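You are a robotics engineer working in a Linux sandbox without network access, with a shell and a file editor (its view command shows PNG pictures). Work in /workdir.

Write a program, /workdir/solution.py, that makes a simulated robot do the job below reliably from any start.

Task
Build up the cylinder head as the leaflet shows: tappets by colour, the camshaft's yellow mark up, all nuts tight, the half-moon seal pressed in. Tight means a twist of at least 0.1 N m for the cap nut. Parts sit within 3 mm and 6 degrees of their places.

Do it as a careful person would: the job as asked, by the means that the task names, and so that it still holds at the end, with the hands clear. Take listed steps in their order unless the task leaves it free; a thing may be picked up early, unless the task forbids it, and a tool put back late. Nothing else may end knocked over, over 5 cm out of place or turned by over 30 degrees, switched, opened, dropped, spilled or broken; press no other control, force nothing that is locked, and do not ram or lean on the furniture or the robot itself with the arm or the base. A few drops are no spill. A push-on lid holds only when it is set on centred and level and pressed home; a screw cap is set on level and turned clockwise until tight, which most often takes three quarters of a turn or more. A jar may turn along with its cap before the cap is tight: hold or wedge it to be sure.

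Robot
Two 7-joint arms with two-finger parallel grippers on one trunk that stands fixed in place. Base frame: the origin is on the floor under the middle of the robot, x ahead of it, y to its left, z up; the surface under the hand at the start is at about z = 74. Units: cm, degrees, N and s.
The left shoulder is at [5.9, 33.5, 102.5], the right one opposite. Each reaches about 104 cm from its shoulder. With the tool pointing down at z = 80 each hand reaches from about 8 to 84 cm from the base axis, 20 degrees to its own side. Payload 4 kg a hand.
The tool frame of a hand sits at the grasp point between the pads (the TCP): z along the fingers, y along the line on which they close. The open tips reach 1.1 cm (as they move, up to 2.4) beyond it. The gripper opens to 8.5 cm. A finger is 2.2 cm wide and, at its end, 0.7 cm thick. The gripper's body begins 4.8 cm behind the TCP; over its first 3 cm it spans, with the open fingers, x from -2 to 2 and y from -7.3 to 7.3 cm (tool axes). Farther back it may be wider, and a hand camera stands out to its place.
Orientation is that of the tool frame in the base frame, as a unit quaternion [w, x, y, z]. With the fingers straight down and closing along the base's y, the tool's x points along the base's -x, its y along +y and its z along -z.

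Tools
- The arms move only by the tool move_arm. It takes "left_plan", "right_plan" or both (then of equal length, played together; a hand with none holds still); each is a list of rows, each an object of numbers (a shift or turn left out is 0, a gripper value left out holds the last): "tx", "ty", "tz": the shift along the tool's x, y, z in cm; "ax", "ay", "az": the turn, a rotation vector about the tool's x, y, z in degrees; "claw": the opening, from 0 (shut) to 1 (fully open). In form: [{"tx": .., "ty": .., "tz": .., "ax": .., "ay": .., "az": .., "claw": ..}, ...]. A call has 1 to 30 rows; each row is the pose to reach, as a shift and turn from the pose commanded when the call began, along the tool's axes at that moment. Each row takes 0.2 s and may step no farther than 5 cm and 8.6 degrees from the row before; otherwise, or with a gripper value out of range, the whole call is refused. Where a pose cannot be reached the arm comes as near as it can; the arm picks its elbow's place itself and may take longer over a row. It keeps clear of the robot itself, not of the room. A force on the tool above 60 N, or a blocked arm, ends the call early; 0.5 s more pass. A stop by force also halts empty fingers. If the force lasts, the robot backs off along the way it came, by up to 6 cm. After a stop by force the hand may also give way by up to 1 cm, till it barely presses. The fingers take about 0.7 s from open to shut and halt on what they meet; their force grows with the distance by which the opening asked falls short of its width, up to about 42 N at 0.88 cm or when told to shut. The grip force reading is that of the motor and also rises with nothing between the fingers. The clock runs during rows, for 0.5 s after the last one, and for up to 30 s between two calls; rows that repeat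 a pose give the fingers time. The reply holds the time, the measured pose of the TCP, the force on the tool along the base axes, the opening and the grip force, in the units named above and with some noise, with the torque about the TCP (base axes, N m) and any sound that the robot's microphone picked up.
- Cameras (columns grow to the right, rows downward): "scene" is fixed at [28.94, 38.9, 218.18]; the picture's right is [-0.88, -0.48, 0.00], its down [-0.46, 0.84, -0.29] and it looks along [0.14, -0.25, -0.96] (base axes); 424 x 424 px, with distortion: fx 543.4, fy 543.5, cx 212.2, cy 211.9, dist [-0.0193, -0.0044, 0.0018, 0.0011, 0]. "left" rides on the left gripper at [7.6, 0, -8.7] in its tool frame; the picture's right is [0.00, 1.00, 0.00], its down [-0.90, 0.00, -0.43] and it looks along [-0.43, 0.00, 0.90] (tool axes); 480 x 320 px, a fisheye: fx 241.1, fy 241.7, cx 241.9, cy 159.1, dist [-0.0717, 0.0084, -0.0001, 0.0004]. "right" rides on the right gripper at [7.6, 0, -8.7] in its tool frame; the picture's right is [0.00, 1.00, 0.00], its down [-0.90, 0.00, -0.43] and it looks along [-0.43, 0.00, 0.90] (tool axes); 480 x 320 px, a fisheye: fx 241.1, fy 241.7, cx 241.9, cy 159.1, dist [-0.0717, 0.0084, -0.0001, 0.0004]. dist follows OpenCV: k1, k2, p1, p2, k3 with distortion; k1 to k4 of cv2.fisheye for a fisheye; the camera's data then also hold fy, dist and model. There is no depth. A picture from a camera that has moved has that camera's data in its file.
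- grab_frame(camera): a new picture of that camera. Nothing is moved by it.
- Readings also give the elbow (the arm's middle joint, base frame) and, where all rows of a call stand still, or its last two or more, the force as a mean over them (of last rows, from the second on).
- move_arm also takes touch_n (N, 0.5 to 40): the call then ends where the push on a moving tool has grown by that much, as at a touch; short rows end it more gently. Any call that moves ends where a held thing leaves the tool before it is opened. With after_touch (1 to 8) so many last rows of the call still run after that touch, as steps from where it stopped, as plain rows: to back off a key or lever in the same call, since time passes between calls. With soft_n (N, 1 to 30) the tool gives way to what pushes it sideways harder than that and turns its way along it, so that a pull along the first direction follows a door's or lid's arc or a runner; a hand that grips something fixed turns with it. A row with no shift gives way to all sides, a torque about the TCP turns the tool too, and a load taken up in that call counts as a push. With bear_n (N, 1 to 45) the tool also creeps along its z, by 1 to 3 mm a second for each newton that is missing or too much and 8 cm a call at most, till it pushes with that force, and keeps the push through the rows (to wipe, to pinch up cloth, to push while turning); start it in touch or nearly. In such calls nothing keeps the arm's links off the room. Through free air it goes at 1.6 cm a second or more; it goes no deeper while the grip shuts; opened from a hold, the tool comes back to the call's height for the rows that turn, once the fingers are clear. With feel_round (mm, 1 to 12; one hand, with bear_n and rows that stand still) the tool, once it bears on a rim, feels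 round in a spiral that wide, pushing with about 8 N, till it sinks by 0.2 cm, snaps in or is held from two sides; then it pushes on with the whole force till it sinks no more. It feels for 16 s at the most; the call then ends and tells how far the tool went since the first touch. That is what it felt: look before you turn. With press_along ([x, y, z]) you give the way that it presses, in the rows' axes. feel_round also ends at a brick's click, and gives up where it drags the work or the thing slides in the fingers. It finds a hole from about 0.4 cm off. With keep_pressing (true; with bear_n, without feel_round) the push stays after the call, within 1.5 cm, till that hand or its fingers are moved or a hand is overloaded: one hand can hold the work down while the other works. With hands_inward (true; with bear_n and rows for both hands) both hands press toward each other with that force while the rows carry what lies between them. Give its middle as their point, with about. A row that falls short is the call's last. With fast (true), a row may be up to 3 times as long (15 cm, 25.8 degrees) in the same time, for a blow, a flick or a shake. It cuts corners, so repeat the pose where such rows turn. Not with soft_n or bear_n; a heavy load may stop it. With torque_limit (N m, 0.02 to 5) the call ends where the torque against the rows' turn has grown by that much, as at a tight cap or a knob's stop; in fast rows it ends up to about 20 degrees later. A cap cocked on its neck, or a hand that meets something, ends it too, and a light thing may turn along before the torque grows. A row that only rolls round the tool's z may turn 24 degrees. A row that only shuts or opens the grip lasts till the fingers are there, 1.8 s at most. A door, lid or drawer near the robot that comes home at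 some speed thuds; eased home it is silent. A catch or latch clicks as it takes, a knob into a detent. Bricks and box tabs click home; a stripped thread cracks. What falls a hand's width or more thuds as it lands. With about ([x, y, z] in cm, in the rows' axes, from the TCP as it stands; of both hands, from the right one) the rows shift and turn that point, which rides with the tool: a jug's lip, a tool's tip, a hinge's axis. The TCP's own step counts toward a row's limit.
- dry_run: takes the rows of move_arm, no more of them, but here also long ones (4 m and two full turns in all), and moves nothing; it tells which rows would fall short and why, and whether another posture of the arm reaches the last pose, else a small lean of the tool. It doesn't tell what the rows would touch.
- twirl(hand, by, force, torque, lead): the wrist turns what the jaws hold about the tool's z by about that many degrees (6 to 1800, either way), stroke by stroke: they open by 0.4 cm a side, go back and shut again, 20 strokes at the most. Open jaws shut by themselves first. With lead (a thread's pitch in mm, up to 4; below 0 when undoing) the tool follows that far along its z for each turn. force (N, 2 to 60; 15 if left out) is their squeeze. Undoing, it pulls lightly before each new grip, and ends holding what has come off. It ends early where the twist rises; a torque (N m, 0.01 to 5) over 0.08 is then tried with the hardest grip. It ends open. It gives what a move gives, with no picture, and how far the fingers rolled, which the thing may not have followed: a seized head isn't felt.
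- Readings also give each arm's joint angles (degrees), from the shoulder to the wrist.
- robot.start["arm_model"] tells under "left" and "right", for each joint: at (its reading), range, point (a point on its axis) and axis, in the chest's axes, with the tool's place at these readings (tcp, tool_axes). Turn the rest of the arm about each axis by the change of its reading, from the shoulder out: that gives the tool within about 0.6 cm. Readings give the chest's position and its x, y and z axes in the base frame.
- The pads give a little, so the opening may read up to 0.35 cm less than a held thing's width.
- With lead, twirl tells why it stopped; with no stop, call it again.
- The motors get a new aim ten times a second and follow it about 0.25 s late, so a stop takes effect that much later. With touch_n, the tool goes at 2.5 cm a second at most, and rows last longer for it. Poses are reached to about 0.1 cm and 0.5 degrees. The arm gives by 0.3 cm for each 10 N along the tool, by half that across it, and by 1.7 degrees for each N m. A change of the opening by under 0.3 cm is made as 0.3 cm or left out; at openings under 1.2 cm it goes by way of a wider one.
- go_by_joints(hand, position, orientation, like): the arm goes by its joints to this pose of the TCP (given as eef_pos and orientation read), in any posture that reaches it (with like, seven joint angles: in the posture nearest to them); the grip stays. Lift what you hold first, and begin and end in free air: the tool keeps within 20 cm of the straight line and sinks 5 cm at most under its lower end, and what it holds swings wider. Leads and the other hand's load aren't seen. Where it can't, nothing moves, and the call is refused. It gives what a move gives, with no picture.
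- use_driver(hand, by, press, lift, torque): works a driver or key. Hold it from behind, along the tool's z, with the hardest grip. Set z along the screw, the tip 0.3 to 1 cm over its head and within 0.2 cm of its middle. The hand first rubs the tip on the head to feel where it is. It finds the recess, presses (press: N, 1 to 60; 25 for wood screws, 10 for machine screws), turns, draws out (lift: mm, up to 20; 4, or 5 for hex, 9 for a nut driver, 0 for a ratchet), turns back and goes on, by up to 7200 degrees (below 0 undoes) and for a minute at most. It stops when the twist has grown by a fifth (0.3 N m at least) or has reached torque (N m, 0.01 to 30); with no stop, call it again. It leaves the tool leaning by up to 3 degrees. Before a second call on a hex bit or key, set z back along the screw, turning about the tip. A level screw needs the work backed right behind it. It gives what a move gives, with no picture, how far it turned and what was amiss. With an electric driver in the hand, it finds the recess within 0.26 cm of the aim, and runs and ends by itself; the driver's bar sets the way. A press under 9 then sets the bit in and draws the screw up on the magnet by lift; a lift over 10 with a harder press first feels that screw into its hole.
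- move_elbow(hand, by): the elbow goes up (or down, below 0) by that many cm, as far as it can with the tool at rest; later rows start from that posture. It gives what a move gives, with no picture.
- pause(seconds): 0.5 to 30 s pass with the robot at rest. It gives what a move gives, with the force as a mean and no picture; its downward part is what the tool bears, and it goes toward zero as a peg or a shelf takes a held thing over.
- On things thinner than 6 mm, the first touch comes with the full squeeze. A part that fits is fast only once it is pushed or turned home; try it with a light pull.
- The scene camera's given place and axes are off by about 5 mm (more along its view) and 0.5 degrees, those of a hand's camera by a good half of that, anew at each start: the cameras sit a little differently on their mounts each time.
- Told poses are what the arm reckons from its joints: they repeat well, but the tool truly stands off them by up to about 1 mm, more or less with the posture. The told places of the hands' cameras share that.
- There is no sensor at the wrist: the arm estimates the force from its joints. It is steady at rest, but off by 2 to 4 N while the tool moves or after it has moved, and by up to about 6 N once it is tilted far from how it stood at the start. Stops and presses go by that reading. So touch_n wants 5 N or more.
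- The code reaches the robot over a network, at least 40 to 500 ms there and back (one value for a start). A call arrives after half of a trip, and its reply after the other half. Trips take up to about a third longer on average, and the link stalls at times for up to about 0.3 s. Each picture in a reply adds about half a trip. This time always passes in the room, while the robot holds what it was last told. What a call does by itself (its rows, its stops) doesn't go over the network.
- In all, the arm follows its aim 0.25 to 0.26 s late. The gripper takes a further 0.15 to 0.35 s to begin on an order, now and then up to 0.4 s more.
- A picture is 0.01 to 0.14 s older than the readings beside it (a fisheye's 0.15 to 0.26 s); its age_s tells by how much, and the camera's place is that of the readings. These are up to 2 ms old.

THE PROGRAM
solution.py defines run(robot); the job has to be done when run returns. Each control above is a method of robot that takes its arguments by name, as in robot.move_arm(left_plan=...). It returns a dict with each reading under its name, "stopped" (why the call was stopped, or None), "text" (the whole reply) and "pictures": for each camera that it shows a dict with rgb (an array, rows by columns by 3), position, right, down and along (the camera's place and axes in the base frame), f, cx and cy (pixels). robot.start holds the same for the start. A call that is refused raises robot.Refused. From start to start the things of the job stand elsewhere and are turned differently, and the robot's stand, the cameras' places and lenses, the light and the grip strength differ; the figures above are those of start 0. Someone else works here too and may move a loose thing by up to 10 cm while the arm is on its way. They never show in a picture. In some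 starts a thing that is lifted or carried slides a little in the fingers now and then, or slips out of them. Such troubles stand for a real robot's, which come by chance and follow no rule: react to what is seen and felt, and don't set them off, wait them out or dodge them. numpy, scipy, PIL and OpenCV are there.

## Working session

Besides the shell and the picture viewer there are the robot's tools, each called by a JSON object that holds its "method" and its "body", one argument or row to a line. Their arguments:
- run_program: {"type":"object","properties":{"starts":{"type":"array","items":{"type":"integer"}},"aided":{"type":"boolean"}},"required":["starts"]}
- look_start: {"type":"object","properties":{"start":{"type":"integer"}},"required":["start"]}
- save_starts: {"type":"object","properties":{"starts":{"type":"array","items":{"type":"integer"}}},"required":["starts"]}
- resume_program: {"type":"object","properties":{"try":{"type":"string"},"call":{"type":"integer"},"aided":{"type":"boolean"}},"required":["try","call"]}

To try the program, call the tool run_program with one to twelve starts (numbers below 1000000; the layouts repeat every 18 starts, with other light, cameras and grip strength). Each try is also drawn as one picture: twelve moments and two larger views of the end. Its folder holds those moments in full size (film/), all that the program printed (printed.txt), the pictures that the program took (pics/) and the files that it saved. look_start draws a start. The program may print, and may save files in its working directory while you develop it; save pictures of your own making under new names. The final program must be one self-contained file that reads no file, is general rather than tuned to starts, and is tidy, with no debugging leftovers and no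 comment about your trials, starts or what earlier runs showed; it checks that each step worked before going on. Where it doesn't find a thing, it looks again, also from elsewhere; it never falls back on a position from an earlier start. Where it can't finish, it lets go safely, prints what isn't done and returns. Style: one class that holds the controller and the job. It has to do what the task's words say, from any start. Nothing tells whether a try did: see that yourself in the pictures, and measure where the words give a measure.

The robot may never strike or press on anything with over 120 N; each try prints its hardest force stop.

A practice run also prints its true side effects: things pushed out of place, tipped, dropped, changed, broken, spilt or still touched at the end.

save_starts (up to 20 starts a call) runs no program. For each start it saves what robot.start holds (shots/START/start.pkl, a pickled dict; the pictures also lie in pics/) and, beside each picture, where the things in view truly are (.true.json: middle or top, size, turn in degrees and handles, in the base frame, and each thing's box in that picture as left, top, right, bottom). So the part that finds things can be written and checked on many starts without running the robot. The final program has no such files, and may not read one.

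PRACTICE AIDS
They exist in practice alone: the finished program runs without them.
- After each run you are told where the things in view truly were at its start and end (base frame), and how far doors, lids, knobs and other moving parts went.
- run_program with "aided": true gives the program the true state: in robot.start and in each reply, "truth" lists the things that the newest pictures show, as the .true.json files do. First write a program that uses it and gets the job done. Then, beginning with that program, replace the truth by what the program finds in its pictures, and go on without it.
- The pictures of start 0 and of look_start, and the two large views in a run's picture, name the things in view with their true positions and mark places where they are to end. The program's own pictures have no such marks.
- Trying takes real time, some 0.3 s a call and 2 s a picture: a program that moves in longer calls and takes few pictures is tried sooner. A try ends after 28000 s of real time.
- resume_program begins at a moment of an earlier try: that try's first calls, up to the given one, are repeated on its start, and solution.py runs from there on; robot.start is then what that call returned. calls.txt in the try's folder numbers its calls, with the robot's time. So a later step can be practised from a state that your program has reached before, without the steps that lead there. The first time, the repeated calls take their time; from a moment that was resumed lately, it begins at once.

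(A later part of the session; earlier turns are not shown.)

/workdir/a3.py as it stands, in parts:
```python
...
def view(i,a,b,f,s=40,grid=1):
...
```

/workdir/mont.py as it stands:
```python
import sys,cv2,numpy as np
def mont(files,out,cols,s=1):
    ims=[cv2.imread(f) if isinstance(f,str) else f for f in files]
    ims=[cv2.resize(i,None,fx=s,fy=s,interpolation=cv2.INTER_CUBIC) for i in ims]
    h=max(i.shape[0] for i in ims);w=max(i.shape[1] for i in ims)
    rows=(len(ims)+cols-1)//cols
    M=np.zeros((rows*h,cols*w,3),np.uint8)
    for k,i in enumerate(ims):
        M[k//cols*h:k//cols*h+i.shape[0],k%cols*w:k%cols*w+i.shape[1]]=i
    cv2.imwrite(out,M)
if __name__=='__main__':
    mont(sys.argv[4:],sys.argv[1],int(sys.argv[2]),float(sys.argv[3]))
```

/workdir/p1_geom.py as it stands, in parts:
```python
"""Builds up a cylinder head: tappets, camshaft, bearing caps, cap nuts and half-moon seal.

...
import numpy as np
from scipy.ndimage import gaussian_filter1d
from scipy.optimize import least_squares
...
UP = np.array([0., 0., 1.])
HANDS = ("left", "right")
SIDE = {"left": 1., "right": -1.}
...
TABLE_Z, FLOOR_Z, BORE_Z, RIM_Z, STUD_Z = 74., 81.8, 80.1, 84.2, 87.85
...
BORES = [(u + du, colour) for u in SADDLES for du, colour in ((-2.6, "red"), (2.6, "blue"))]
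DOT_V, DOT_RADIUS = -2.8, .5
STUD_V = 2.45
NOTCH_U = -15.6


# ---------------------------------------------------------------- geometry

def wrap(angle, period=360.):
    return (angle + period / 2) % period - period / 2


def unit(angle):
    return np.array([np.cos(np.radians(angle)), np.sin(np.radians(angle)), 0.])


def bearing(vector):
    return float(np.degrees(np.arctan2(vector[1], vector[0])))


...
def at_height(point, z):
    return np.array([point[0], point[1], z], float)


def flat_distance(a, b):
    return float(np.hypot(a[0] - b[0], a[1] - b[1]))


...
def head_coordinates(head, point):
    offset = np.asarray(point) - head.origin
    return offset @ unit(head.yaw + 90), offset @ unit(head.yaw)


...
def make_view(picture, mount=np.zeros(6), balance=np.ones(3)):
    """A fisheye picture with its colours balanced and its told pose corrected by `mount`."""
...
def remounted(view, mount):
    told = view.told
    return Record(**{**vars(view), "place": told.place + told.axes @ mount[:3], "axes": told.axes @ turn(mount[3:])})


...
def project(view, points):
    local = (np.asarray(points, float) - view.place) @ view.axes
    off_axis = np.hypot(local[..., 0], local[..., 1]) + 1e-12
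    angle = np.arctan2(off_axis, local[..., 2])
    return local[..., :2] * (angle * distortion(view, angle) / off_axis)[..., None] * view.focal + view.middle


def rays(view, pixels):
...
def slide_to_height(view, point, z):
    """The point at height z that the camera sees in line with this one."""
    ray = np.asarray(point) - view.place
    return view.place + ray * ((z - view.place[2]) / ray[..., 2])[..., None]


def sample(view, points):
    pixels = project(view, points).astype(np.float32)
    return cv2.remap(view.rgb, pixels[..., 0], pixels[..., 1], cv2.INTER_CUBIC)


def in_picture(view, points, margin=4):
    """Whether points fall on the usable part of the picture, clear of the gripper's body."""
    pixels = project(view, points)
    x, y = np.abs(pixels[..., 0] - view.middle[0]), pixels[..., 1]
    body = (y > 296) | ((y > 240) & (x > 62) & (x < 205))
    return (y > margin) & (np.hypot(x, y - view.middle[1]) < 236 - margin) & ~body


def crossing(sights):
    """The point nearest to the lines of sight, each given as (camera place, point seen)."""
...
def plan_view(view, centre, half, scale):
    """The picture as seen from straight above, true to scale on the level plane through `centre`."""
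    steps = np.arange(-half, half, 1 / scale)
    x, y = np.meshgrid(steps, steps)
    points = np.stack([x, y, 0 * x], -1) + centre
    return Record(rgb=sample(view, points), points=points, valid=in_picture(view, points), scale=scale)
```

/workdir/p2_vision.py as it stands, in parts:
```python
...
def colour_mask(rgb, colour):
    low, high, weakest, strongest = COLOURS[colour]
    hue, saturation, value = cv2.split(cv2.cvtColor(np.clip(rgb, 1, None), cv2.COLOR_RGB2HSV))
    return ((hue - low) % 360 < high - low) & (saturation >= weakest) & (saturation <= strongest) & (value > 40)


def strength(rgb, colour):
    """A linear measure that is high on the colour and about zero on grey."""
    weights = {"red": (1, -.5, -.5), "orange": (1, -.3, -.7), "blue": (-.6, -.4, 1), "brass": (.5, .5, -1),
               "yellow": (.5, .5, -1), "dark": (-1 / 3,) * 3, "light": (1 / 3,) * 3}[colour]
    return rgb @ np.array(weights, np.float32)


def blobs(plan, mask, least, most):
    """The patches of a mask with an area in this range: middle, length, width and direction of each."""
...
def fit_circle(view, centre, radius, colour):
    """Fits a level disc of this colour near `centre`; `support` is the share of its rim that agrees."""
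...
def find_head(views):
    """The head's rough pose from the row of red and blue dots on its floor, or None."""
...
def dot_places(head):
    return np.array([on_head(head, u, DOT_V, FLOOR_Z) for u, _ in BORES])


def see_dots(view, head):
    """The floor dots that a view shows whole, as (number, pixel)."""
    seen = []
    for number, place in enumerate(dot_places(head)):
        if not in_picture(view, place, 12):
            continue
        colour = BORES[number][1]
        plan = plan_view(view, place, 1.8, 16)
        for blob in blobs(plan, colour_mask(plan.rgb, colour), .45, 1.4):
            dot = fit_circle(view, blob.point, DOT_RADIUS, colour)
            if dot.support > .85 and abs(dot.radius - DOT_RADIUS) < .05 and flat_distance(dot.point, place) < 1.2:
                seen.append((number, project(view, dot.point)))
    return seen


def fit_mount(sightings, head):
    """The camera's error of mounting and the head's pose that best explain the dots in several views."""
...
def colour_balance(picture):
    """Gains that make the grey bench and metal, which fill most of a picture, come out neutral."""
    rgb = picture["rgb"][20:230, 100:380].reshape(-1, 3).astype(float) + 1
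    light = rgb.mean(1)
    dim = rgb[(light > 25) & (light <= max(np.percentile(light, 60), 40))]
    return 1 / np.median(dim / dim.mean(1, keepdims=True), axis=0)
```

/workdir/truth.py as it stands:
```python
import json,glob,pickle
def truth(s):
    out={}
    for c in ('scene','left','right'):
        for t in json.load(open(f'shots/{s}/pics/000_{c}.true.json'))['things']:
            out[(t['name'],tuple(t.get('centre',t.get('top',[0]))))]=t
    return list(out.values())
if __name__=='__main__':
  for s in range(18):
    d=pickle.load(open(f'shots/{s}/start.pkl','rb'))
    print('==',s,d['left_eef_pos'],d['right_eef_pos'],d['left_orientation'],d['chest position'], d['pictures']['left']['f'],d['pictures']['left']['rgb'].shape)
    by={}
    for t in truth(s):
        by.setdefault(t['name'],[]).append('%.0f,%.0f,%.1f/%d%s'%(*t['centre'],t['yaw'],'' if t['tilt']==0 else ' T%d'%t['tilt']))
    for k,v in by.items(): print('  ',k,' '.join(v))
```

```bash
cd /workdir && cat > a9.py <<'EOF'
import pickle,sys
exec(open('p1_geom.py').read()); exec(open('p2_vision.py').read())
np.set_printoptions(precision=3,suppress=True,linewidth=170)
T=pickle.load(open(sys.argv[1],'rb'))
bal={h:colour_balance(T[0]['pictures'][h]) for h in HANDS}
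head=find_head([make_view(T[0]['pictures'][h],balance=bal[h]) for h in HANDS])
for h in ('right','left'):
    V=[make_view(o['pictures'][h],balance=bal[h]) for n,k,o in T[1:] if n=='grab_frame' and k['camera']==h]
    S=[(v,see_dots(v,head)) for v in V]
    print(h,[len(d) for v,d in S])
    for sub in (range(5),range(8),range(13),range(5,13),[0,2,4,7,8,11,12]):
        m,hd,e=fit_mount([S[i] for i in sub],head); print(m,hd.origin[:2],round(hd.yaw,2),round(e,2))
    m,hd,e=fit_mount(S,head)
    for v,d in S:
        if not d: continue
        vv=remounted(v,m); P=dot_places(hd)
        res=np.array([head_coordinates(hd,slide_to_height(vv,vv.place+rays(vv,px),FLOOR_Z))-np.array([BORES[n][0],DOT_V]) for n,px in d])
        print('   ',[n for n,_ in d],'du',res[:,0],'dv',res[:,1])
EOF
python3 a9.py runs/009_start2/tape.pkl
```

```text
right [5, 2, 3, 4, 4, 3, 4, 3, 4, 3, 4, 4, 6]
[ 0.004  0.205 -0.103 -0.31   0.075  0.285] [62.649 -3.844] -7.71 0.2
[ 0.071  0.23  -0.109 -0.258 -0.048  0.128] [62.637 -3.84 ] -7.59 0.2
[ 0.043  0.249 -0.128 -0.226 -0.016  0.179] [62.635 -3.841] -7.59 0.25
[ 0.04   0.254 -0.127 -0.21  -0.009  0.122] [62.628 -3.84 ] -7.52 0.26
[ 0.114  0.277 -0.11  -0.166 -0.191  0.197] [62.638 -3.84 ] -7.65 0.24
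    [0, 1, 2, 3, 4] du [-0.025 -0.017  0.009 -0.    -0.001] dv [-0.017 -0.021 -0.033  0.003 -0.006]
    [1, 2] du [-0.007 -0.008] dv [0.053 0.041]
    [2, 3, 4] du [-0.     0.036  0.016] dv [0.026 0.017 0.033]
    [1, 2, 3, 4] du [0.023 0.007 0.047 0.039] dv [-0.02  -0.014 -0.002  0.009]
    [0, 1, 2, 4] du [-0.008  0.003  0.006  0.049] dv [0.009 0.011 0.016 0.036]
    [1, 2, 3] du [0.011 0.006 0.032] dv [ 0.001 -0.02  -0.013]
    [1, 3, 4, 5] du [-0.004 -0.008 -0.026  0.012] dv [-0.041 -0.008 -0.021 -0.018]
    [1, 2, 3] du [-0.018 -0.027 -0.001] dv [0.017 0.027 0.03 ]
    [1, 3, 4, 5] du [-0.037 -0.007  0.006 -0.009] dv [-0.007  0.012  0.009 -0.002]
    [2, 3, 4] du [-0.046 -0.043 -0.026] dv [ 0.016 -0.005  0.007]
    [1, 2, 3, 4] du [-0.005 -0.009 -0.017 -0.007] dv [-0.01  -0.003  0.005 -0.   ]
    [0, 1, 2, 3] du [0.05  0.052 0.04  0.059] dv [0.027 0.035 0.03  0.044]
    [0, 1, 2, 3, 4, 5] du [ 0.002  0.001 -0.022 -0.006 -0.013  0.032] dv [-0.063 -0.036 -0.03  -0.038 -0.028 -0.029]
left [5, 3, 4, 0, 4, 0, 3, 0, 0, 0, 0, 5, 5]
[ 0.195  0.342  0.42  -0.391 -0.126 -0.144] [62.551 -3.966] -7.68 0.17
[ 0.244  0.354  0.435 -0.355 -0.258 -0.143] [62.549 -3.964] -7.71 0.18
[ 0.231  0.267  0.452 -0.529 -0.244 -0.17 ] [62.55 -3.96] -7.7 0.29
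[ 0.023  0.172  0.469 -0.626  0.253 -0.511] [62.488 -3.92 ] -7.21 0.14
[ 0.152  0.225  0.427 -0.633 -0.049 -0.185] [62.545 -3.956] -7.61 0.31
    [1, 2, 3, 4, 5] du [ 0.011  0.004 -0.011  0.02  -0.001] dv [ 0.002  0.015 -0.006  0.013 -0.016]
    [3, 4, 5] du [-0.01  -0.014  0.002] dv [0.01  0.027 0.017]
    [1, 2, 3, 4] du [-0.001 -0.049 -0.022 -0.015] dv [0.033 0.036 0.035 0.025]
    [1, 3, 4, 5] du [-0.021  0.004  0.    -0.016] dv [-0.036 -0.022 -0.027 -0.005]
    [1, 2, 4] du [ 0.022 -0.004  0.037] dv [-0.004 -0.004 -0.034]
    [1, 2, 3, 4, 5] du [-0.027 -0.037 -0.04  -0.024 -0.022] dv [-0.001 -0.012 -0.004  0.012  0.02 ]
    [1, 2, 3, 4, 5] du [0.044 0.059 0.077 0.071 0.096] dv [ 0.    -0.009 -0.002 -0.03  -0.021]
```

```bash
cd /workdir && ls runs/009_start2/pics | head -60 | tr '\n' ' '; python3 - <<'EOF'
import pickle,cv2,numpy as np
from mont import mont
T=pickle.load(open('runs/009_start2/tape.pkl','rb'))
L=[o['pictures']['left']['rgb'][...,::-1] for n,k,o in T[1:] if n=='grab_frame' and k['camera']=='left']
R=[o['pictures']['right']['rgb'][...,::-1] for n,k,o in T[1:] if n=='grab_frame' and k['camera']=='right']
mont([L[2],L[3],L[7],L[9],R[3],R[9]],'v/m.png',2,1.5)
EOF
```

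```text
000_left.json 000_left.png 000_right.json 000_right.png 000_scene.json 000_scene.png 007_right.json 007_right.png 013_right.json 013_right.png 019_right.json 019_right.png 025_right.json 025_right.png 031_right.json 031_right.png 036_right.json 036_right.png 043_right.json 043_right.png 049_right.json 049_right.png 055_right.json 055_right.png 061_right.json 061_right.png 067_right.json 067_right.png 073_right.json 073_right.png 080_right.json 080_right.png 088_left.json 088_left.png 094_left.json 094_left.png 099_left.json 099_left.png 105_left.json 105_left.png 111_left.json 111_left.png 117_left.json 117_left.png 124_left.json 124_left.png 130_left.json 130_left.png 136_left.json 136_left.png 141_left.json 141_left.png 147_left.json 147_left.png 153_left.json 153_left.png 160_left.json 160_left.png 
```

View /workdir/v/m.png

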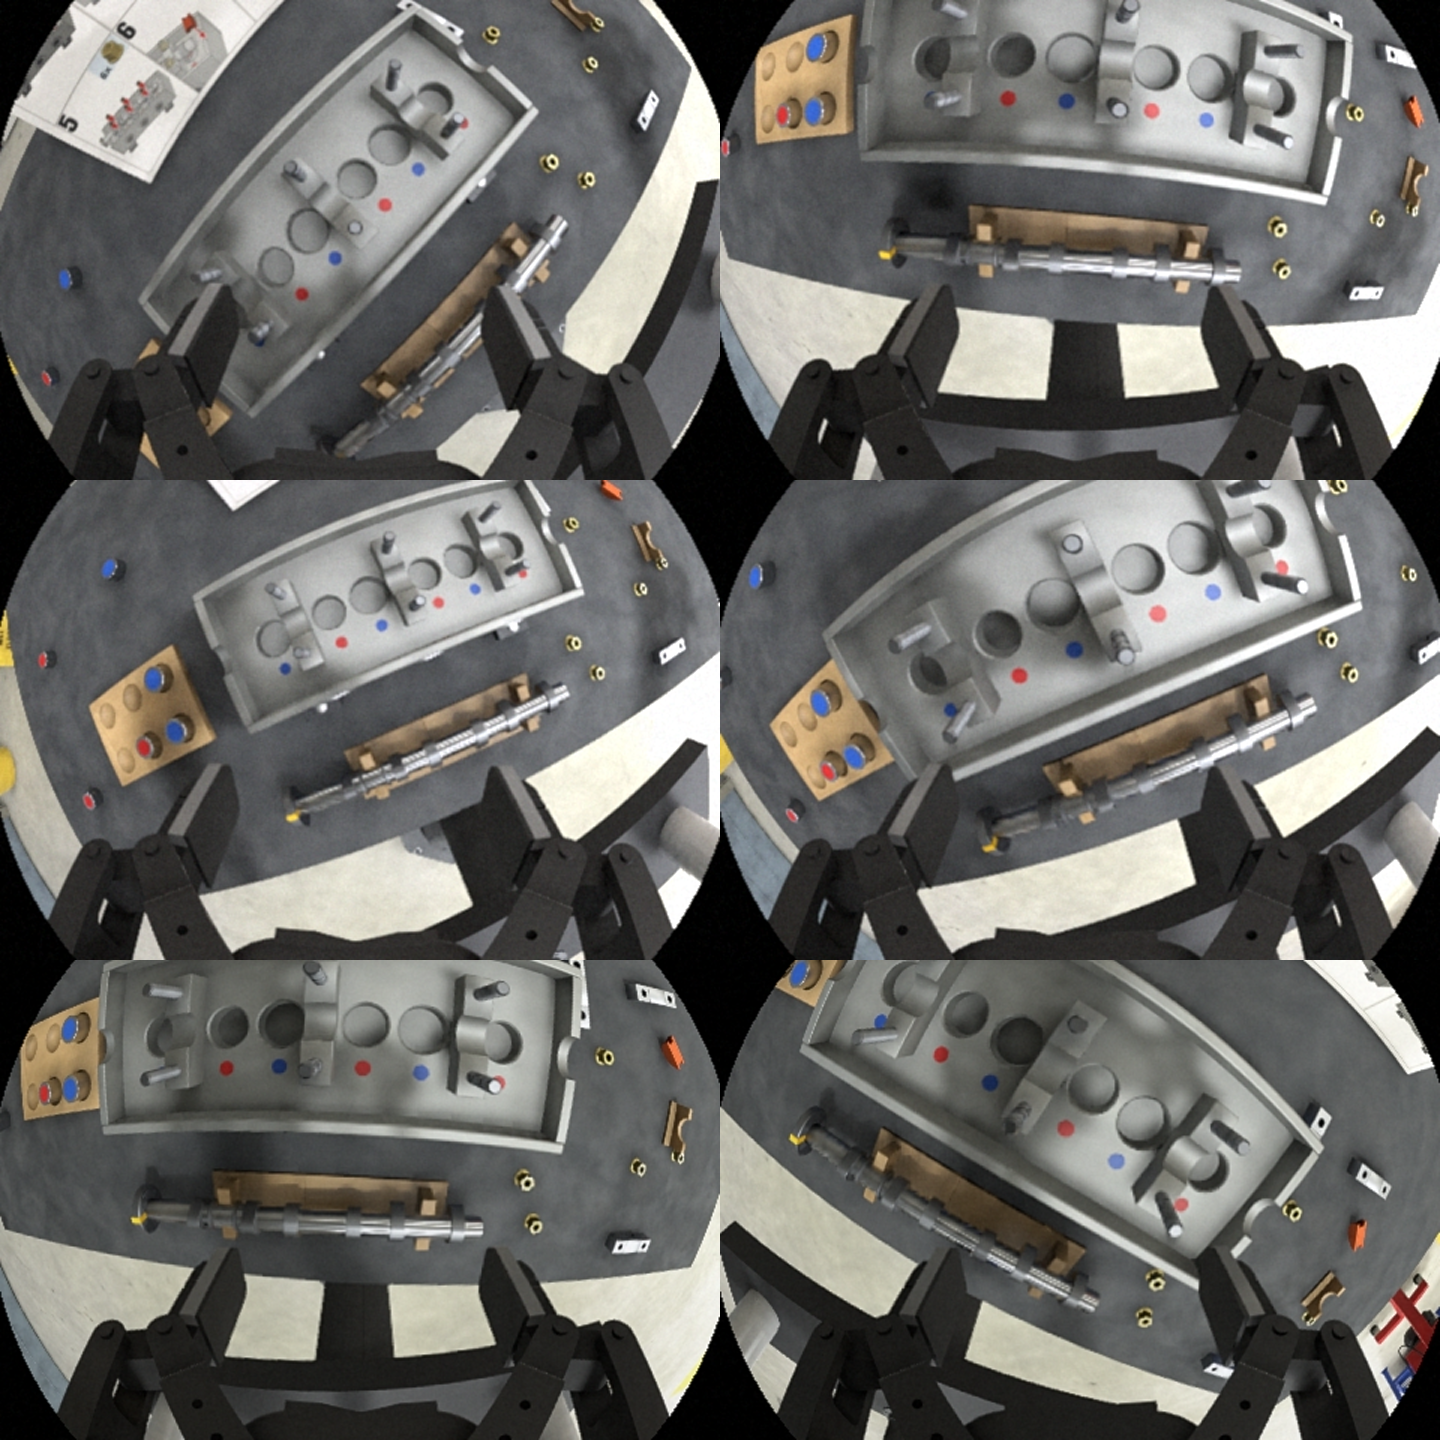

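```bash
cd /workdir
cat > lib.py <<'EOF'
import pickle,sys,glob,json
for f in ('p1_geom.py','p2_vision.py'): exec(open(f).read())
from mont import mont
np.set_printoptions(precision=2,suppress=True,linewidth=170)
def tape(path):
    return pickle.load(open(glob.glob(f'runs/{path}/tape.pkl')[0],'rb'))
def views_of(T):
    bal={h:colour_balance(T[0]['pictures'][h]) for h in HANDS}
    return [(n,k['camera'],make_view(o['pictures'][k['camera']],balance=bal[k['camera']])) for n,(nm,k,o) in enumerate(T[1:],1) if nm=='grab_frame']
def bgr(a): return np.ascontiguousarray(np.clip(a,0,255).astype(np.uint8)[...,::-1])
EOF
cat > a10.py <<'EOF'
exec(open('lib.py').read())
ims=[]
for s,idx in ((8,(5,7,16,19)),(12,(5,9,15,18))):
    V=views_of(tape(f'008_start{s}'))
    for i in idx:
        v=V[i][2]; p=plan_view(v,at_height(v.place,76),36,6); ims.append(bgr(p.rgb*p.valid[...,None]))
mont(ims,'v/m.png',4,1)
EOF
python3 a10.py
```

```text
(no output)
```

View /workdir/v/m.png

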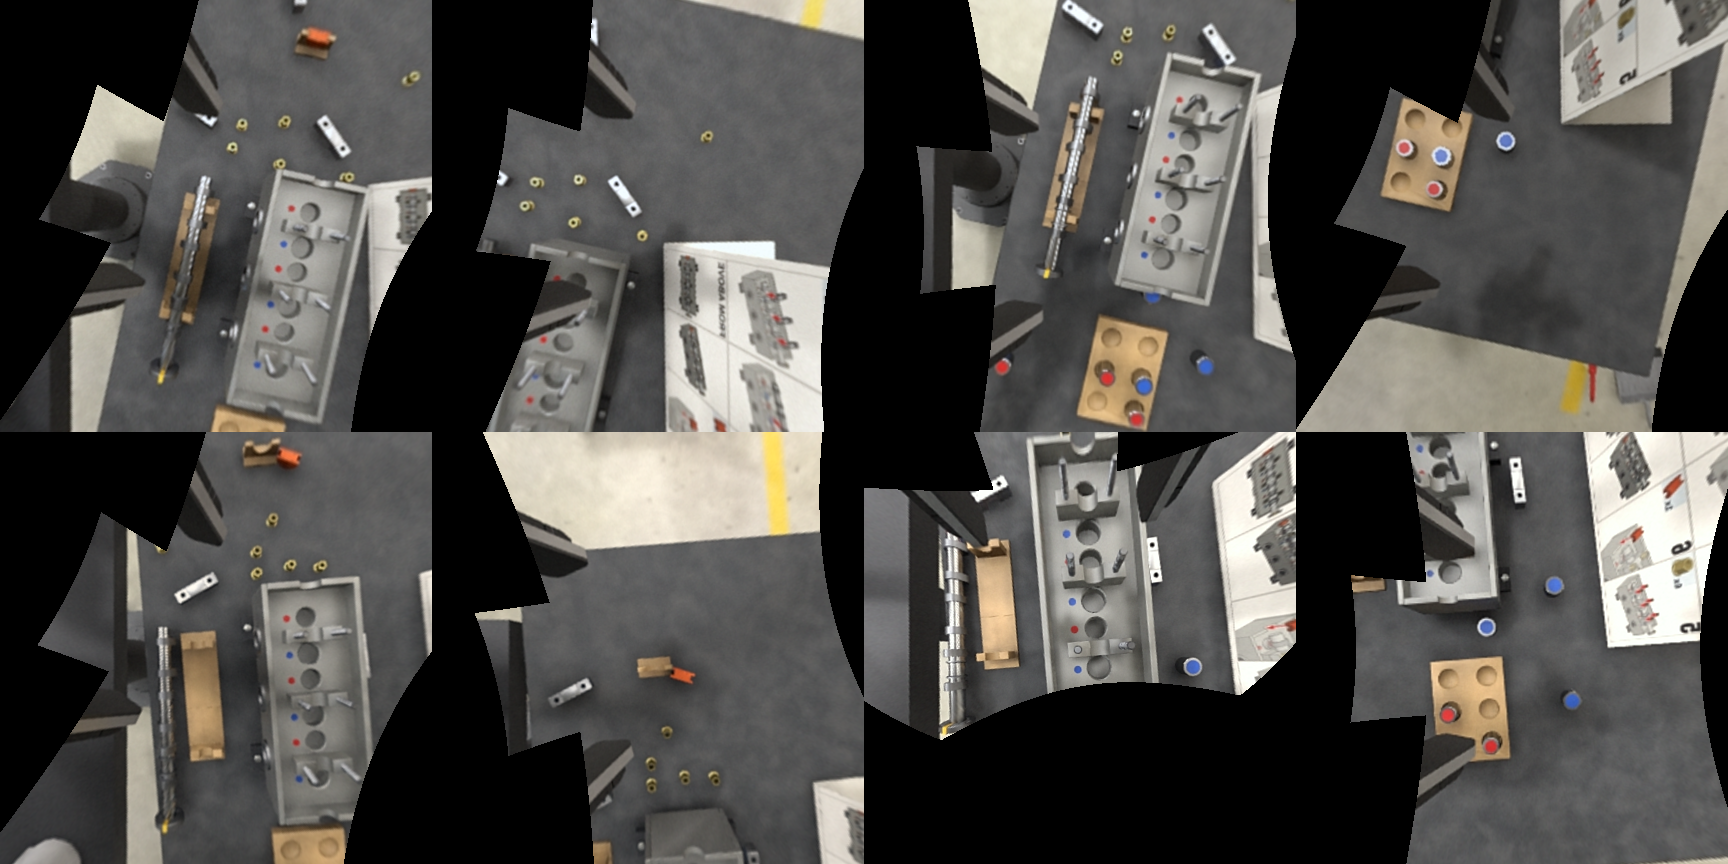

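```bash
cd /workdir && cat > a11.py <<'EOF'
exec(open('lib.py').read())
from truth import truth
ims=[]
for path,s,idx in (('009_start2',2,(3,16,9)),('008_start8',8,(5,16)),('008_start12',12,(5,15,16)),('008_start11',11,(6,17))):
    V=views_of(tape(path)); c=[t for t in truth(s) if t['name']=='camshaft'][0]; print(s,c)
    for i in idx:
        v=V[i][2]; a=unit(c['yaw']); a=a*np.sign(a[1]); b=np.cross(a,UP)
        U,W=np.meshgrid(np.arange(-19,19,1/22),np.arange(-4,4,1/22))
        P=np.array(c['centre'])+U[...,None]*a+W[...,None]*b
        im=bgr(sample(v,P)*1.3); cv2.putText(im,'%d %s'%(s,np.round(v.place-c['centre'])),(5,15),0,.5,(0,255,0)); ims.append(im)
mont(ims,'v/m.png',2,1)
EOF
python3 a11.py
```

```text
2 {'name': 'camshaft', 'centre': [47.1, 0.4, 77.4], 'size': [32.0, 4.8, 4.8], 'yaw': -98.0, 'tilt': 0, 'foot_top_z': [75.0, 79.8], 'box': [275, 112, 415, 155]}
8 {'name': 'camshaft', 'centre': [40.2, 12.6, 77.4], 'size': [32.0, 4.8, 4.8], 'yaw': -77.0, 'tilt': 0, 'foot_top_z': [75.0, 79.8], 'box': [231, 77, 392, 137]}
12 {'name': 'camshaft', 'centre': [25.8, 7.7, 75.9], 'size': [32.0, 4.8, 4.8], 'yaw': -92.0, 'tilt': 8, 'foot_top_z': [72.7, 79.1], 'box': [276, -11, 432, 51]}
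11 {'name': 'camshaft', 'centre': [38.9, -23.6, 75.9], 'size': [32.0, 4.8, 4.8], 'yaw': -89.0, 'tilt': 8, 'foot_top_z': [72.7, 79.1], 'box': [278, 60, 426, 105]}
```

View /workdir/v/m.png

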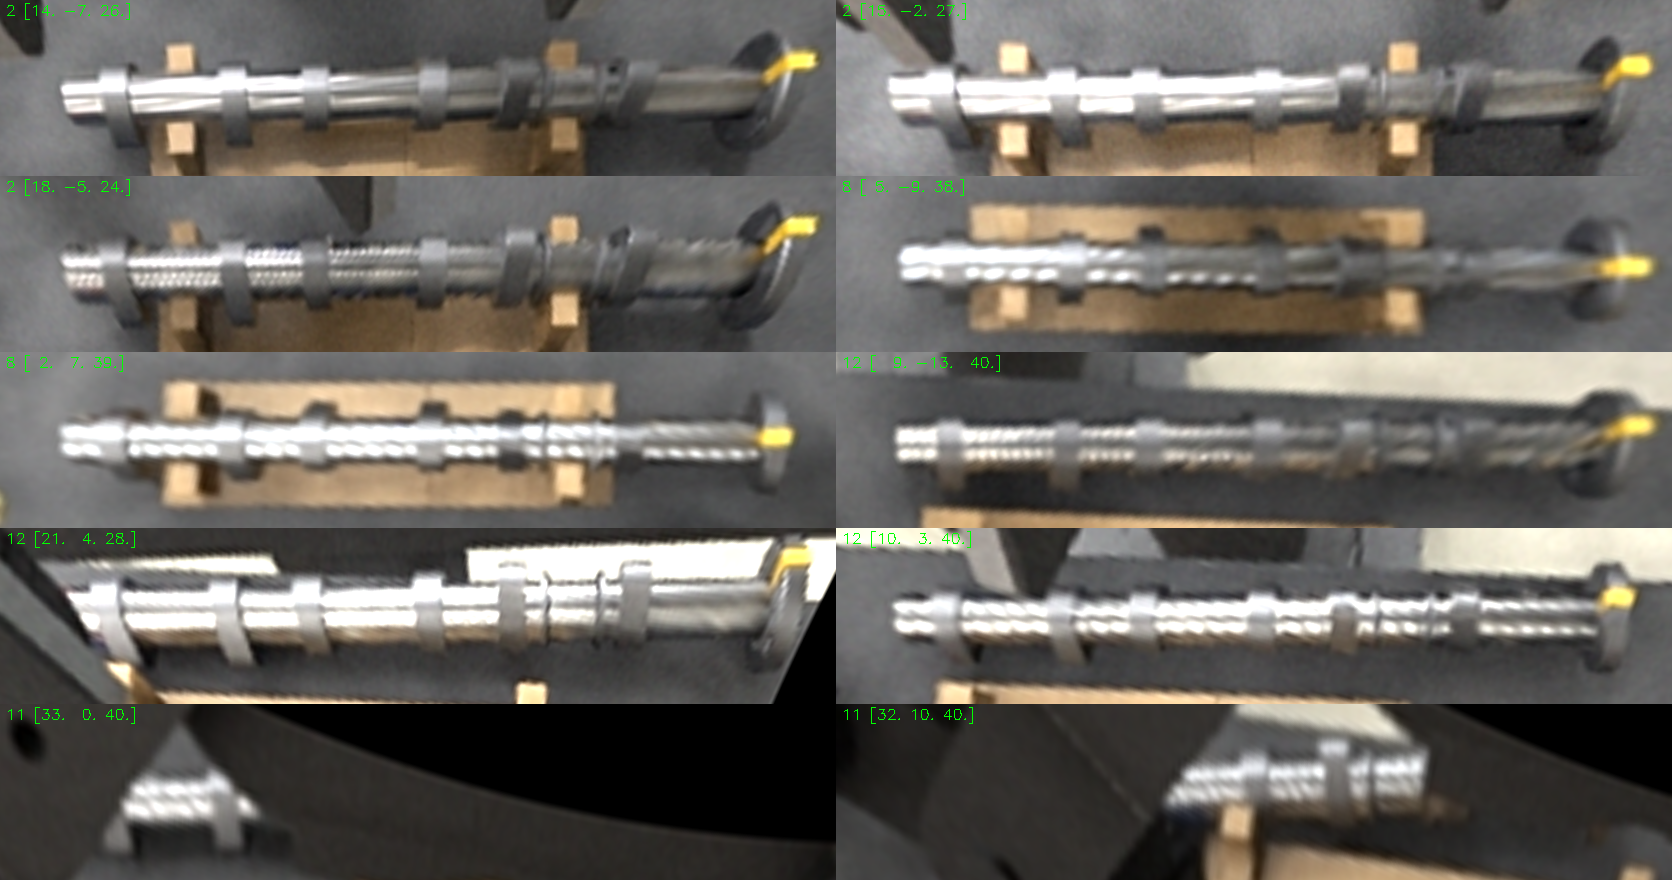

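```bash
cd /workdir
python3 - <<'EOF'
import pickle,cv2,numpy as np
from mont import mont
ims=[]
for r in ('006','007'):
    V=pickle.load(open(f'runs/{r}_start0/views.pkl','rb'))
    print(type(V),len(V), list(V.keys()) if isinstance(V,dict) else [ (v[0] if isinstance(v,tuple) else type(v)) for v in V])
EOF
```

```text
<class 'list'> 22 ['cam pre', 'cam held', 'cam over', 'cam in', 'cam after', 'cap1 pre', 'cap1 held', 'cap1 over', 'cap1 in', 'cap2 pre', 'cap2 held', 'cap2 over', 'cap2 in', 'seal pre', 'seal held', 'seal over', 'seal in', 'seal rel', 'nut pre', 'nut held', 'nut over', 'nut in']
<class 'list'> 7 ['tw', 'tw', 'tw', 'tw', 'up', 'press0', 'pressed']
```

```bash
cd /workdir && python3 - <<'EOF'
import pickle,cv2,numpy as np
from mont import mont
V=pickle.load(open('runs/006_start0/views.pkl','rb'))
D={v[0]:[x for x in v if isinstance(x,dict) and 'rgb' in x][0] for v in V}
ims=[]
for k in ['cam pre','cam held','cam in','cap1 pre','cap1 held','cap1 over','seal pre','seal held','seal over','nut pre','nut held','nut over']:
    im=np.ascontiguousarray(D[k]['rgb'][60:290,110:374,::-1]); im=cv2.resize(im,None,fx=1.75,fy=1.75,interpolation=cv2.INTER_CUBIC); cv2.putText(im,k,(5,15),0,.5,(0,255,0)); ims.append(im)
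mont(ims,'v/m.png',3,1)
EOF
```

```text
(no output)
```

View /workdir/v/m.png

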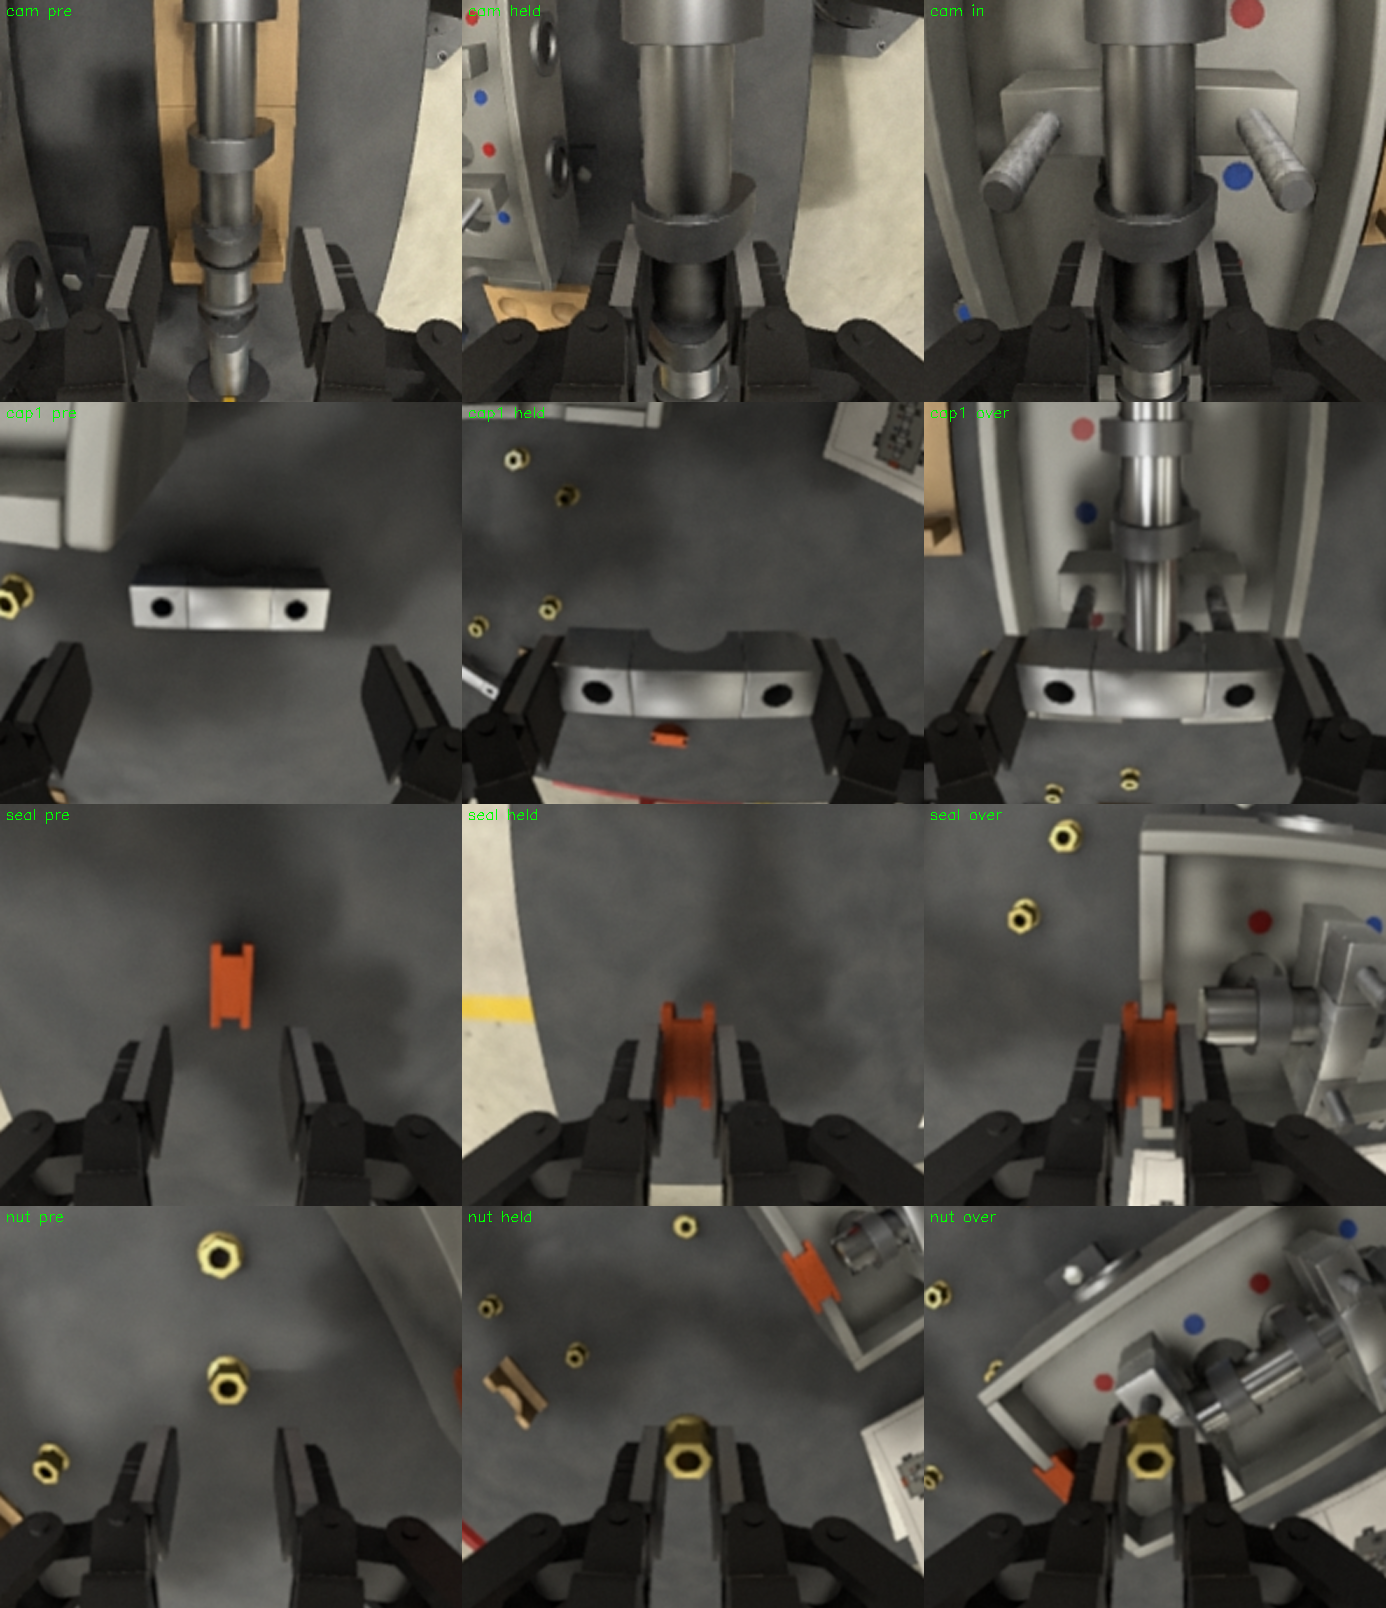

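```bash
cd /workdir && python3 - <<'EOF'
s=open('p1_geom.py').read()
s=s.replace('''def in_picture(view, points, margin=4):
    """Whether points fall on the usable part of the picture, clear of the gripper's body."""
    pixels = project(view, points)
    x, y = np.abs(pixels[..., 0] - view.middle[0]), pixels[..., 1]
    body = (y > 296) | ((y > 240) & (x > 62) & (x < 205))
    return (y > margin) & (np.hypot(x, y - view.middle[1]) < 236 - margin) & ~body
''','''def in_picture(view, points, margin=4, past_fingers=False):
    """Whether points fall on the usable part of the picture, clear of the gripper's body or its open fingers too."""
    pixels = project(view, points)
    x, y = np.abs(pixels[..., 0] - view.middle[0]), pixels[..., 1]
    hidden = (y > 290) | ((y > 232) & (x > 62) & (x < 205))
    if past_fingers:
        hidden |= (y > 178) & (x > 68) & (x < y - 66)
    return (y > margin) & (np.hypot(x, y - view.middle[1]) < 236 - margin) & ~hidden
''')
s=s.replace('''NOTCH_U = -15.6
''','''NOTCH_U = -15.6

# The parts. A part's point is the middle of its top face; the camshaft's lies on its axis, where it is gripped.
TAPPETS = ("red", "blue")
SIZE = {"red": (2.7, 2.7, 2.6), "blue": (3., 3., 2.6), "cap": (7.4, 1.8, 2.), "nut": (1.8, 1.8, 1.4), "seal": (3.7, 1.65, 1.8)}
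DISC_RADIUS = {"red": 1., "blue": 1.1}
HOLE_RADIUS = {"cap": .45, "nut": .43}
''')
open('p1_geom.py','w').write(s)
s=open('p2_vision.py').read()
s=s.replace("plan = plan_view(view, place, 1.8, 16)","plan = plan_view(view, place, 2.5, 16)").replace("flat_distance(dot.point, place) < 1.2","flat_distance(dot.point, place) < 2")
open('p2_vision.py','w').write(s)
EOF
cat > p2b_parts.py <<'EOF'


# ---------------------------------------------------------------- loose parts

def disc(plan, diameter):
    return cv2.getStructuringElement(cv2.MORPH_ELLIPSE, (int(diameter * plan.scale) | 1,) * 2)


def closed(plan, image, diameter):
    return cv2.morphologyEx(image.astype(np.float32), cv2.MORPH_CLOSE, disc(plan, diameter))


def spot_caps(view, plan):
    """Caps show as two black holes in a bright bar."""
    light = strength(plan.rgb, "light")
    holes = [b.point for b in blobs(plan, light < .55 * closed(plan, light, 1.5) - 12, .12, 1.3) if b.length < 1.7]
    found = []
    for a, b in combinations(holes, 2):
        if abs(flat_distance(a, b) - 2 * STUD_V) < .45:
            yaw = bearing(b - a)
            along = np.linspace(a, b, 9)[2:-2]
            left, bar, right = (np.median(strength(sample(view, along[None] + side * unit(yaw + 90)), "light"))
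                                for side in (-1.45, 0, 1.45))
            if bar > 1.25 * max(left, right) or bar > 1.6 * min(left, right) and bar > 1.05 * max(left, right):
                found.append(Record(point=(a + b) / 2, yaw=yaw))
    return found


def spot(view, plan, kind):
    """What looks like a part of this kind in a plan view, each with its point and yaw."""
    if kind == "cap":
        return spot_caps(view, plan)
    if kind == "nut":
        mask = closed(plan, colour_mask(plan.rgb, "brass"), 1.1) > .5
        return [b for b in blobs(plan, mask, 1.2, 5.5) if b.width > 1.1 and b.length < 3.6]
    if kind == "seal":
        return [b for b in blobs(plan, colour_mask(plan.rgb, "orange"), 2.5, 12) if b.length < 5.5]
    if kind == "mark":
        return [b for b in blobs(plan, colour_mask(plan.rgb, "yellow"), .35, 3.5) if b.length < 4.5]
    return [b for b in blobs(plan, colour_mask(plan.rgb, kind), 2, 6) if b.length < 1.5 * b.width]


def measure_tappet(view, part):
    top = fit_circle(view, part.point, DISC_RADIUS[part.kind], part.kind)
    size = top.radius / DISC_RADIUS[part.kind]
    if top.support > .7 and abs(size - 1) < .15 and top.contrast > 8:
        return Record(point=top.point, yaw=part.yaw, size=size)


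def measure_hole(view, point, kind):
    """Fits the black hole of a cap or nut that lies within half a centimetre of this point."""
    plan = plan_view(view, point, 1.6, 20)
    light = strength(plan.rgb, "light")
    depth = gaussian_filter(closed(plan, light, 1.3) - light, 5) * (np.linalg.norm(plan.points - point, axis=2) < .9)
    hole = fit_circle(view, plan.points.reshape(-1, 3)[depth.argmax()], HOLE_RADIUS[kind], "dark")
    if hole.support > .7 and abs(hole.radius - HOLE_RADIUS[kind]) < .1 and hole.contrast > 8:
        return hole


def measure_cap(view, part):
    holes = [measure_hole(view, part.point + side * STUD_V * unit(part.yaw), "cap") for side in (-1, 1)]
    if all(holes):
        a, b = (hole.point for hole in holes)
        size = flat_distance(a, b) / (2 * STUD_V)
        if abs(size - 1) < .1:
            return Record(point=(a + b) / 2, yaw=bearing(b - a), size=size)


def measure_nut(view, part):
    """The yaw is that of a corner of the hexagon."""
    hole = measure_hole(view, part.point, "nut")
    if hole:
        angles = np.arange(0, 360, 5)
        ring = np.array([[hole.point + radius * unit(a) for a in angles] for radius in (.74, .8, .86, .92)])
        wave = strength(sample(view, ring), "light").sum(0) @ np.exp(6j * np.radians(angles))
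        return Record(point=hole.point, yaw=np.degrees(np.angle(wave)) / 6, size=hole.radius / HOLE_RADIUS["nut"])


def measure_seal(view, part):
    """Meant for views along the seal, in which its round belly shows beyond the near end of its top."""
    plan = plan_view(view, part.point, 3.6, 25)
    orange = strength(plan.rgb, "orange") / np.maximum(plan.rgb[..., 0], 30)
    for blob in blobs(plan, orange > .6 * np.percentile(orange, 96), 3, 10):
        along, across = unit(blob.yaw), unit(blob.yaw + 90)
        ends, sides = (np.percentile((blob.points - blob.point) @ way, (.7, 99.3)) for way in (along, across))
        slant = (view.place - blob.point) @ along / (view.place[2] - blob.point[2])
        belly = SIZE["seal"][0] / 2 * (np.hypot(1, slant) - 1)
        return Record(point=blob.point + (ends.mean() - np.sign(slant) * belly / 2) * along + sides.mean() * across,
                      yaw=part.yaw + wrap(blob.yaw - part.yaw, 180), size=(np.ptp(ends) - belly) / SIZE["seal"][0])


def measure(view, part):
    """The exact place and yaw of a part that stands near its point, and how large it looks there; or None."""
    return {"cap": measure_cap, "nut": measure_nut, "seal": measure_seal}.get(part.kind, measure_tappet)(view, part)


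def match_sights(sights, lowest, highest):
    """Points between two heights at which several views see a thing; sights are (view, thing seen)."""
    heights = np.arange(lowest, highest + .1, .25)
    tracks = np.array([slide_to_height(view, np.tile(seen.point, (len(heights), 1)), heights) for view, seen in sights])
    unused, found = np.ones(len(sights), bool), []
    while unused.sum() >= 2:
        gaps = np.linalg.norm(tracks[:, None] - tracks[None], axis=3)
        agreement = np.clip(1 - gaps / .7, 0, None) * (unused[:, None] & unused)[..., None]
        first, level = np.unravel_index(agreement.sum(1).argmax(), agreement.shape[1:])
        group = [sights[k] for k in np.flatnonzero(agreement[first, :, level])]
        unused &= gaps[first, :, level] > 1.1
        if len(group) < 2:
            break
        if max(flat_distance(a.place, b.place) for (a, _), (b, _) in combinations(group, 2)) > 6:
            point = crossing([(view.place, seen.point) for view, seen in group])
            _, steepest = min(group, key=lambda sight: flat_distance(sight[0].place, point))
            if lowest < point[2] < highest:
                found.append(Record(point=point, yaw=steepest.yaw, votes=len(group)))
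    return found
EOF
sed -i 's/from scipy.ndimage import gaussian_filter1d/from scipy.ndimage import gaussian_filter, gaussian_filter1d/' p1_geom.py
sed -i "s/('p1_geom.py','p2_vision.py')/('p1_geom.py','p2_vision.py','p2b_parts.py')/" lib.py
cat >> lib.py <<'EOF'
from truth import truth
NAMES={'exhaust tappet':'red','inlet tappet':'blue','bearing cap':'cap','cap nut':'nut','half-moon seal':'seal','camshaft':'camshaft'}
def calibrated(T):
    bal={h:colour_balance(T[0]['pictures'][h]) for h in HANDS}
    head=find_head([make_view(T[0]['pictures'][h],balance=bal[h]) for h in HANDS]); V=views_of(T); out=[]
    for h in ('right','left'):
        W=[v for n,c,v in V if c==h]
        m,head,e=fit_mount([(v,see_dots(v,head)) for v in W],head); out+=[remounted(v,m) for v in W]
    return head,out
EOF
cat > a12.py <<'EOF'
exec(open('lib.py').read())
import time
for s in (2,8,11,12):
    head,V=calibrated(tape(f'008_start{s}')); tr=truth(s); t0=time.time()
    S={k:[] for k in ('red','blue','cap','nut','seal','mark')}
    for v in V:
        p=plan_view(v,at_height(v.place,76.2),38,7)
        for k in S: S[k]+=[(v,b) for b in spot(v,p,k)]
    print('==',s,time.time()-t0)
    for k in S:
        F=match_sights(S[k],74,81) if S[k] else []
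        T=[t for t in tr if NAMES.get(t['name'])==k]; o=[]
        for f in F:
            d=[f.point-t['centre'] for t in T]; d=min(d,key=np.linalg.norm) if d else f.point
            o.append('%d:%s'%(f.votes,np.round(d if np.linalg.norm(d)<2.5 else f.point,1).tolist()))
        print(k,len(S[k]),len(T),' '.join(o).replace(', ',','))
EOF
python3 a12.py
```

```text
== 2 1.8152191638946533
red 16 3 8:[-0.0,-0.0,1.2] 5:[0.1,-0.1,1.3] 3:[0.1,-0.1,1.2]
blue 34 3 12:[-0.1,-0.1,1.3] 12:[-0.1,-0.1,1.3] 9:[0.0,-0.2,1.2]
cap 25 3 7:[0.1,-0.1,0.9] 7:[0.0,-0.0,0.9] 3:[-0.0,-0.1,1.3] 2:[46.5,-10.1,78.7]
nut 59 6 11:[0.0,-0.1,-0.5] 12:[0.2,-0.2,-0.3] 10:[0.1,-0.1,-0.5] 9:[0.1,-0.0,-0.4] 5:[0.1,-0.1,-0.3] 3:[0.0,-0.1,-0.4] 2:[49.0,15.6,79.5]
seal 13 0 9:[63.2,-41.3,75.2]
mark 3 0 
== 8 1.7319040298461914
red 24 3 10:[0.0,0.3,1.2] 6:[-0.1,0.3,1.6] 6:[0.0,0.4,1.2]
blue 22 3 10:[-0.0,0.2,1.3] 8:[-0.1,0.2,1.2] 4:[-0.2,0.3,1.6]
cap 22 3 11:[-0.1,0.0,0.8] 7:[-0.2,0.1,0.8] 2:[-0.1,0.0,1.0]
nut 60 6 11:[-0.1,0.1,-0.7] 10:[-0.1,0.0,-0.7] 10:[-0.1,0.0,-0.6] 6:[-0.0,-0.0,-0.1] 6:[0.1,0.2,-0.5] 5:[36.9,27.8,79.5] 4:[-0.1,-0.0,-0.1]
seal 12 0 5:[62.1,-26.1,76.3]
mark 1 0 
== 11 1.7713367938995361
red 22 3 8:[0.1,-0.0,1.4] 9:[0.0,-0.0,1.2] 4:[0.1,0.1,1.1]
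blue 33 3 13:[-0.0,0.0,1.2] 10:[0.1,-0.1,1.2] 9:[-0.1,-0.1,1.3]
cap 18 3 7:[-0.1,0.0,1.0] 5:[-0.1,-0.1,0.9] 4:[-0.1,-0.1,0.9]
nut 59 6 12:[-0.1,-0.1,-0.1] 11:[-0.0,-0.1,-0.1] 11:[-0.0,0.0,-0.2] 10:[-0.1,-0.1,-0.4] 6:[-0.1,-0.1,-0.3] 5:[-0.2,-0.1,-0.1]
seal 15 0 9:[56.9,-52.1,75.5]
mark 4 0 
== 12 1.8091979026794434
red 22 3 8:[0.2,0.0,1.1] 7:[0.1,0.0,1.2] 7:[0.0,0.1,1.1]
blue 27 3 15:[0.0,-0.1,1.5] 7:[0.1,-0.1,1.2] 4:[0.0,-0.1,1.3]
cap 33 3 14:[0.0,-0.0,1.1] 9:[-0.1,-0.0,1.1] 4:[-0.0,-0.0,1.5]
nut 50 6 13:[0.0,-0.2,-0.2] 9:[-0.0,-0.2,-0.1] 6:[0.0,-0.1,-0.1] 6:[-0.0,-0.2,0.0] 6:[-0.1,-0.0,-0.1] 4:[-0.0,-0.1,-0.1] 2:[26.2,22.8,78.7]
seal 14 0 7:[46.2,-36.9,75.3]
mark 4 0 
```

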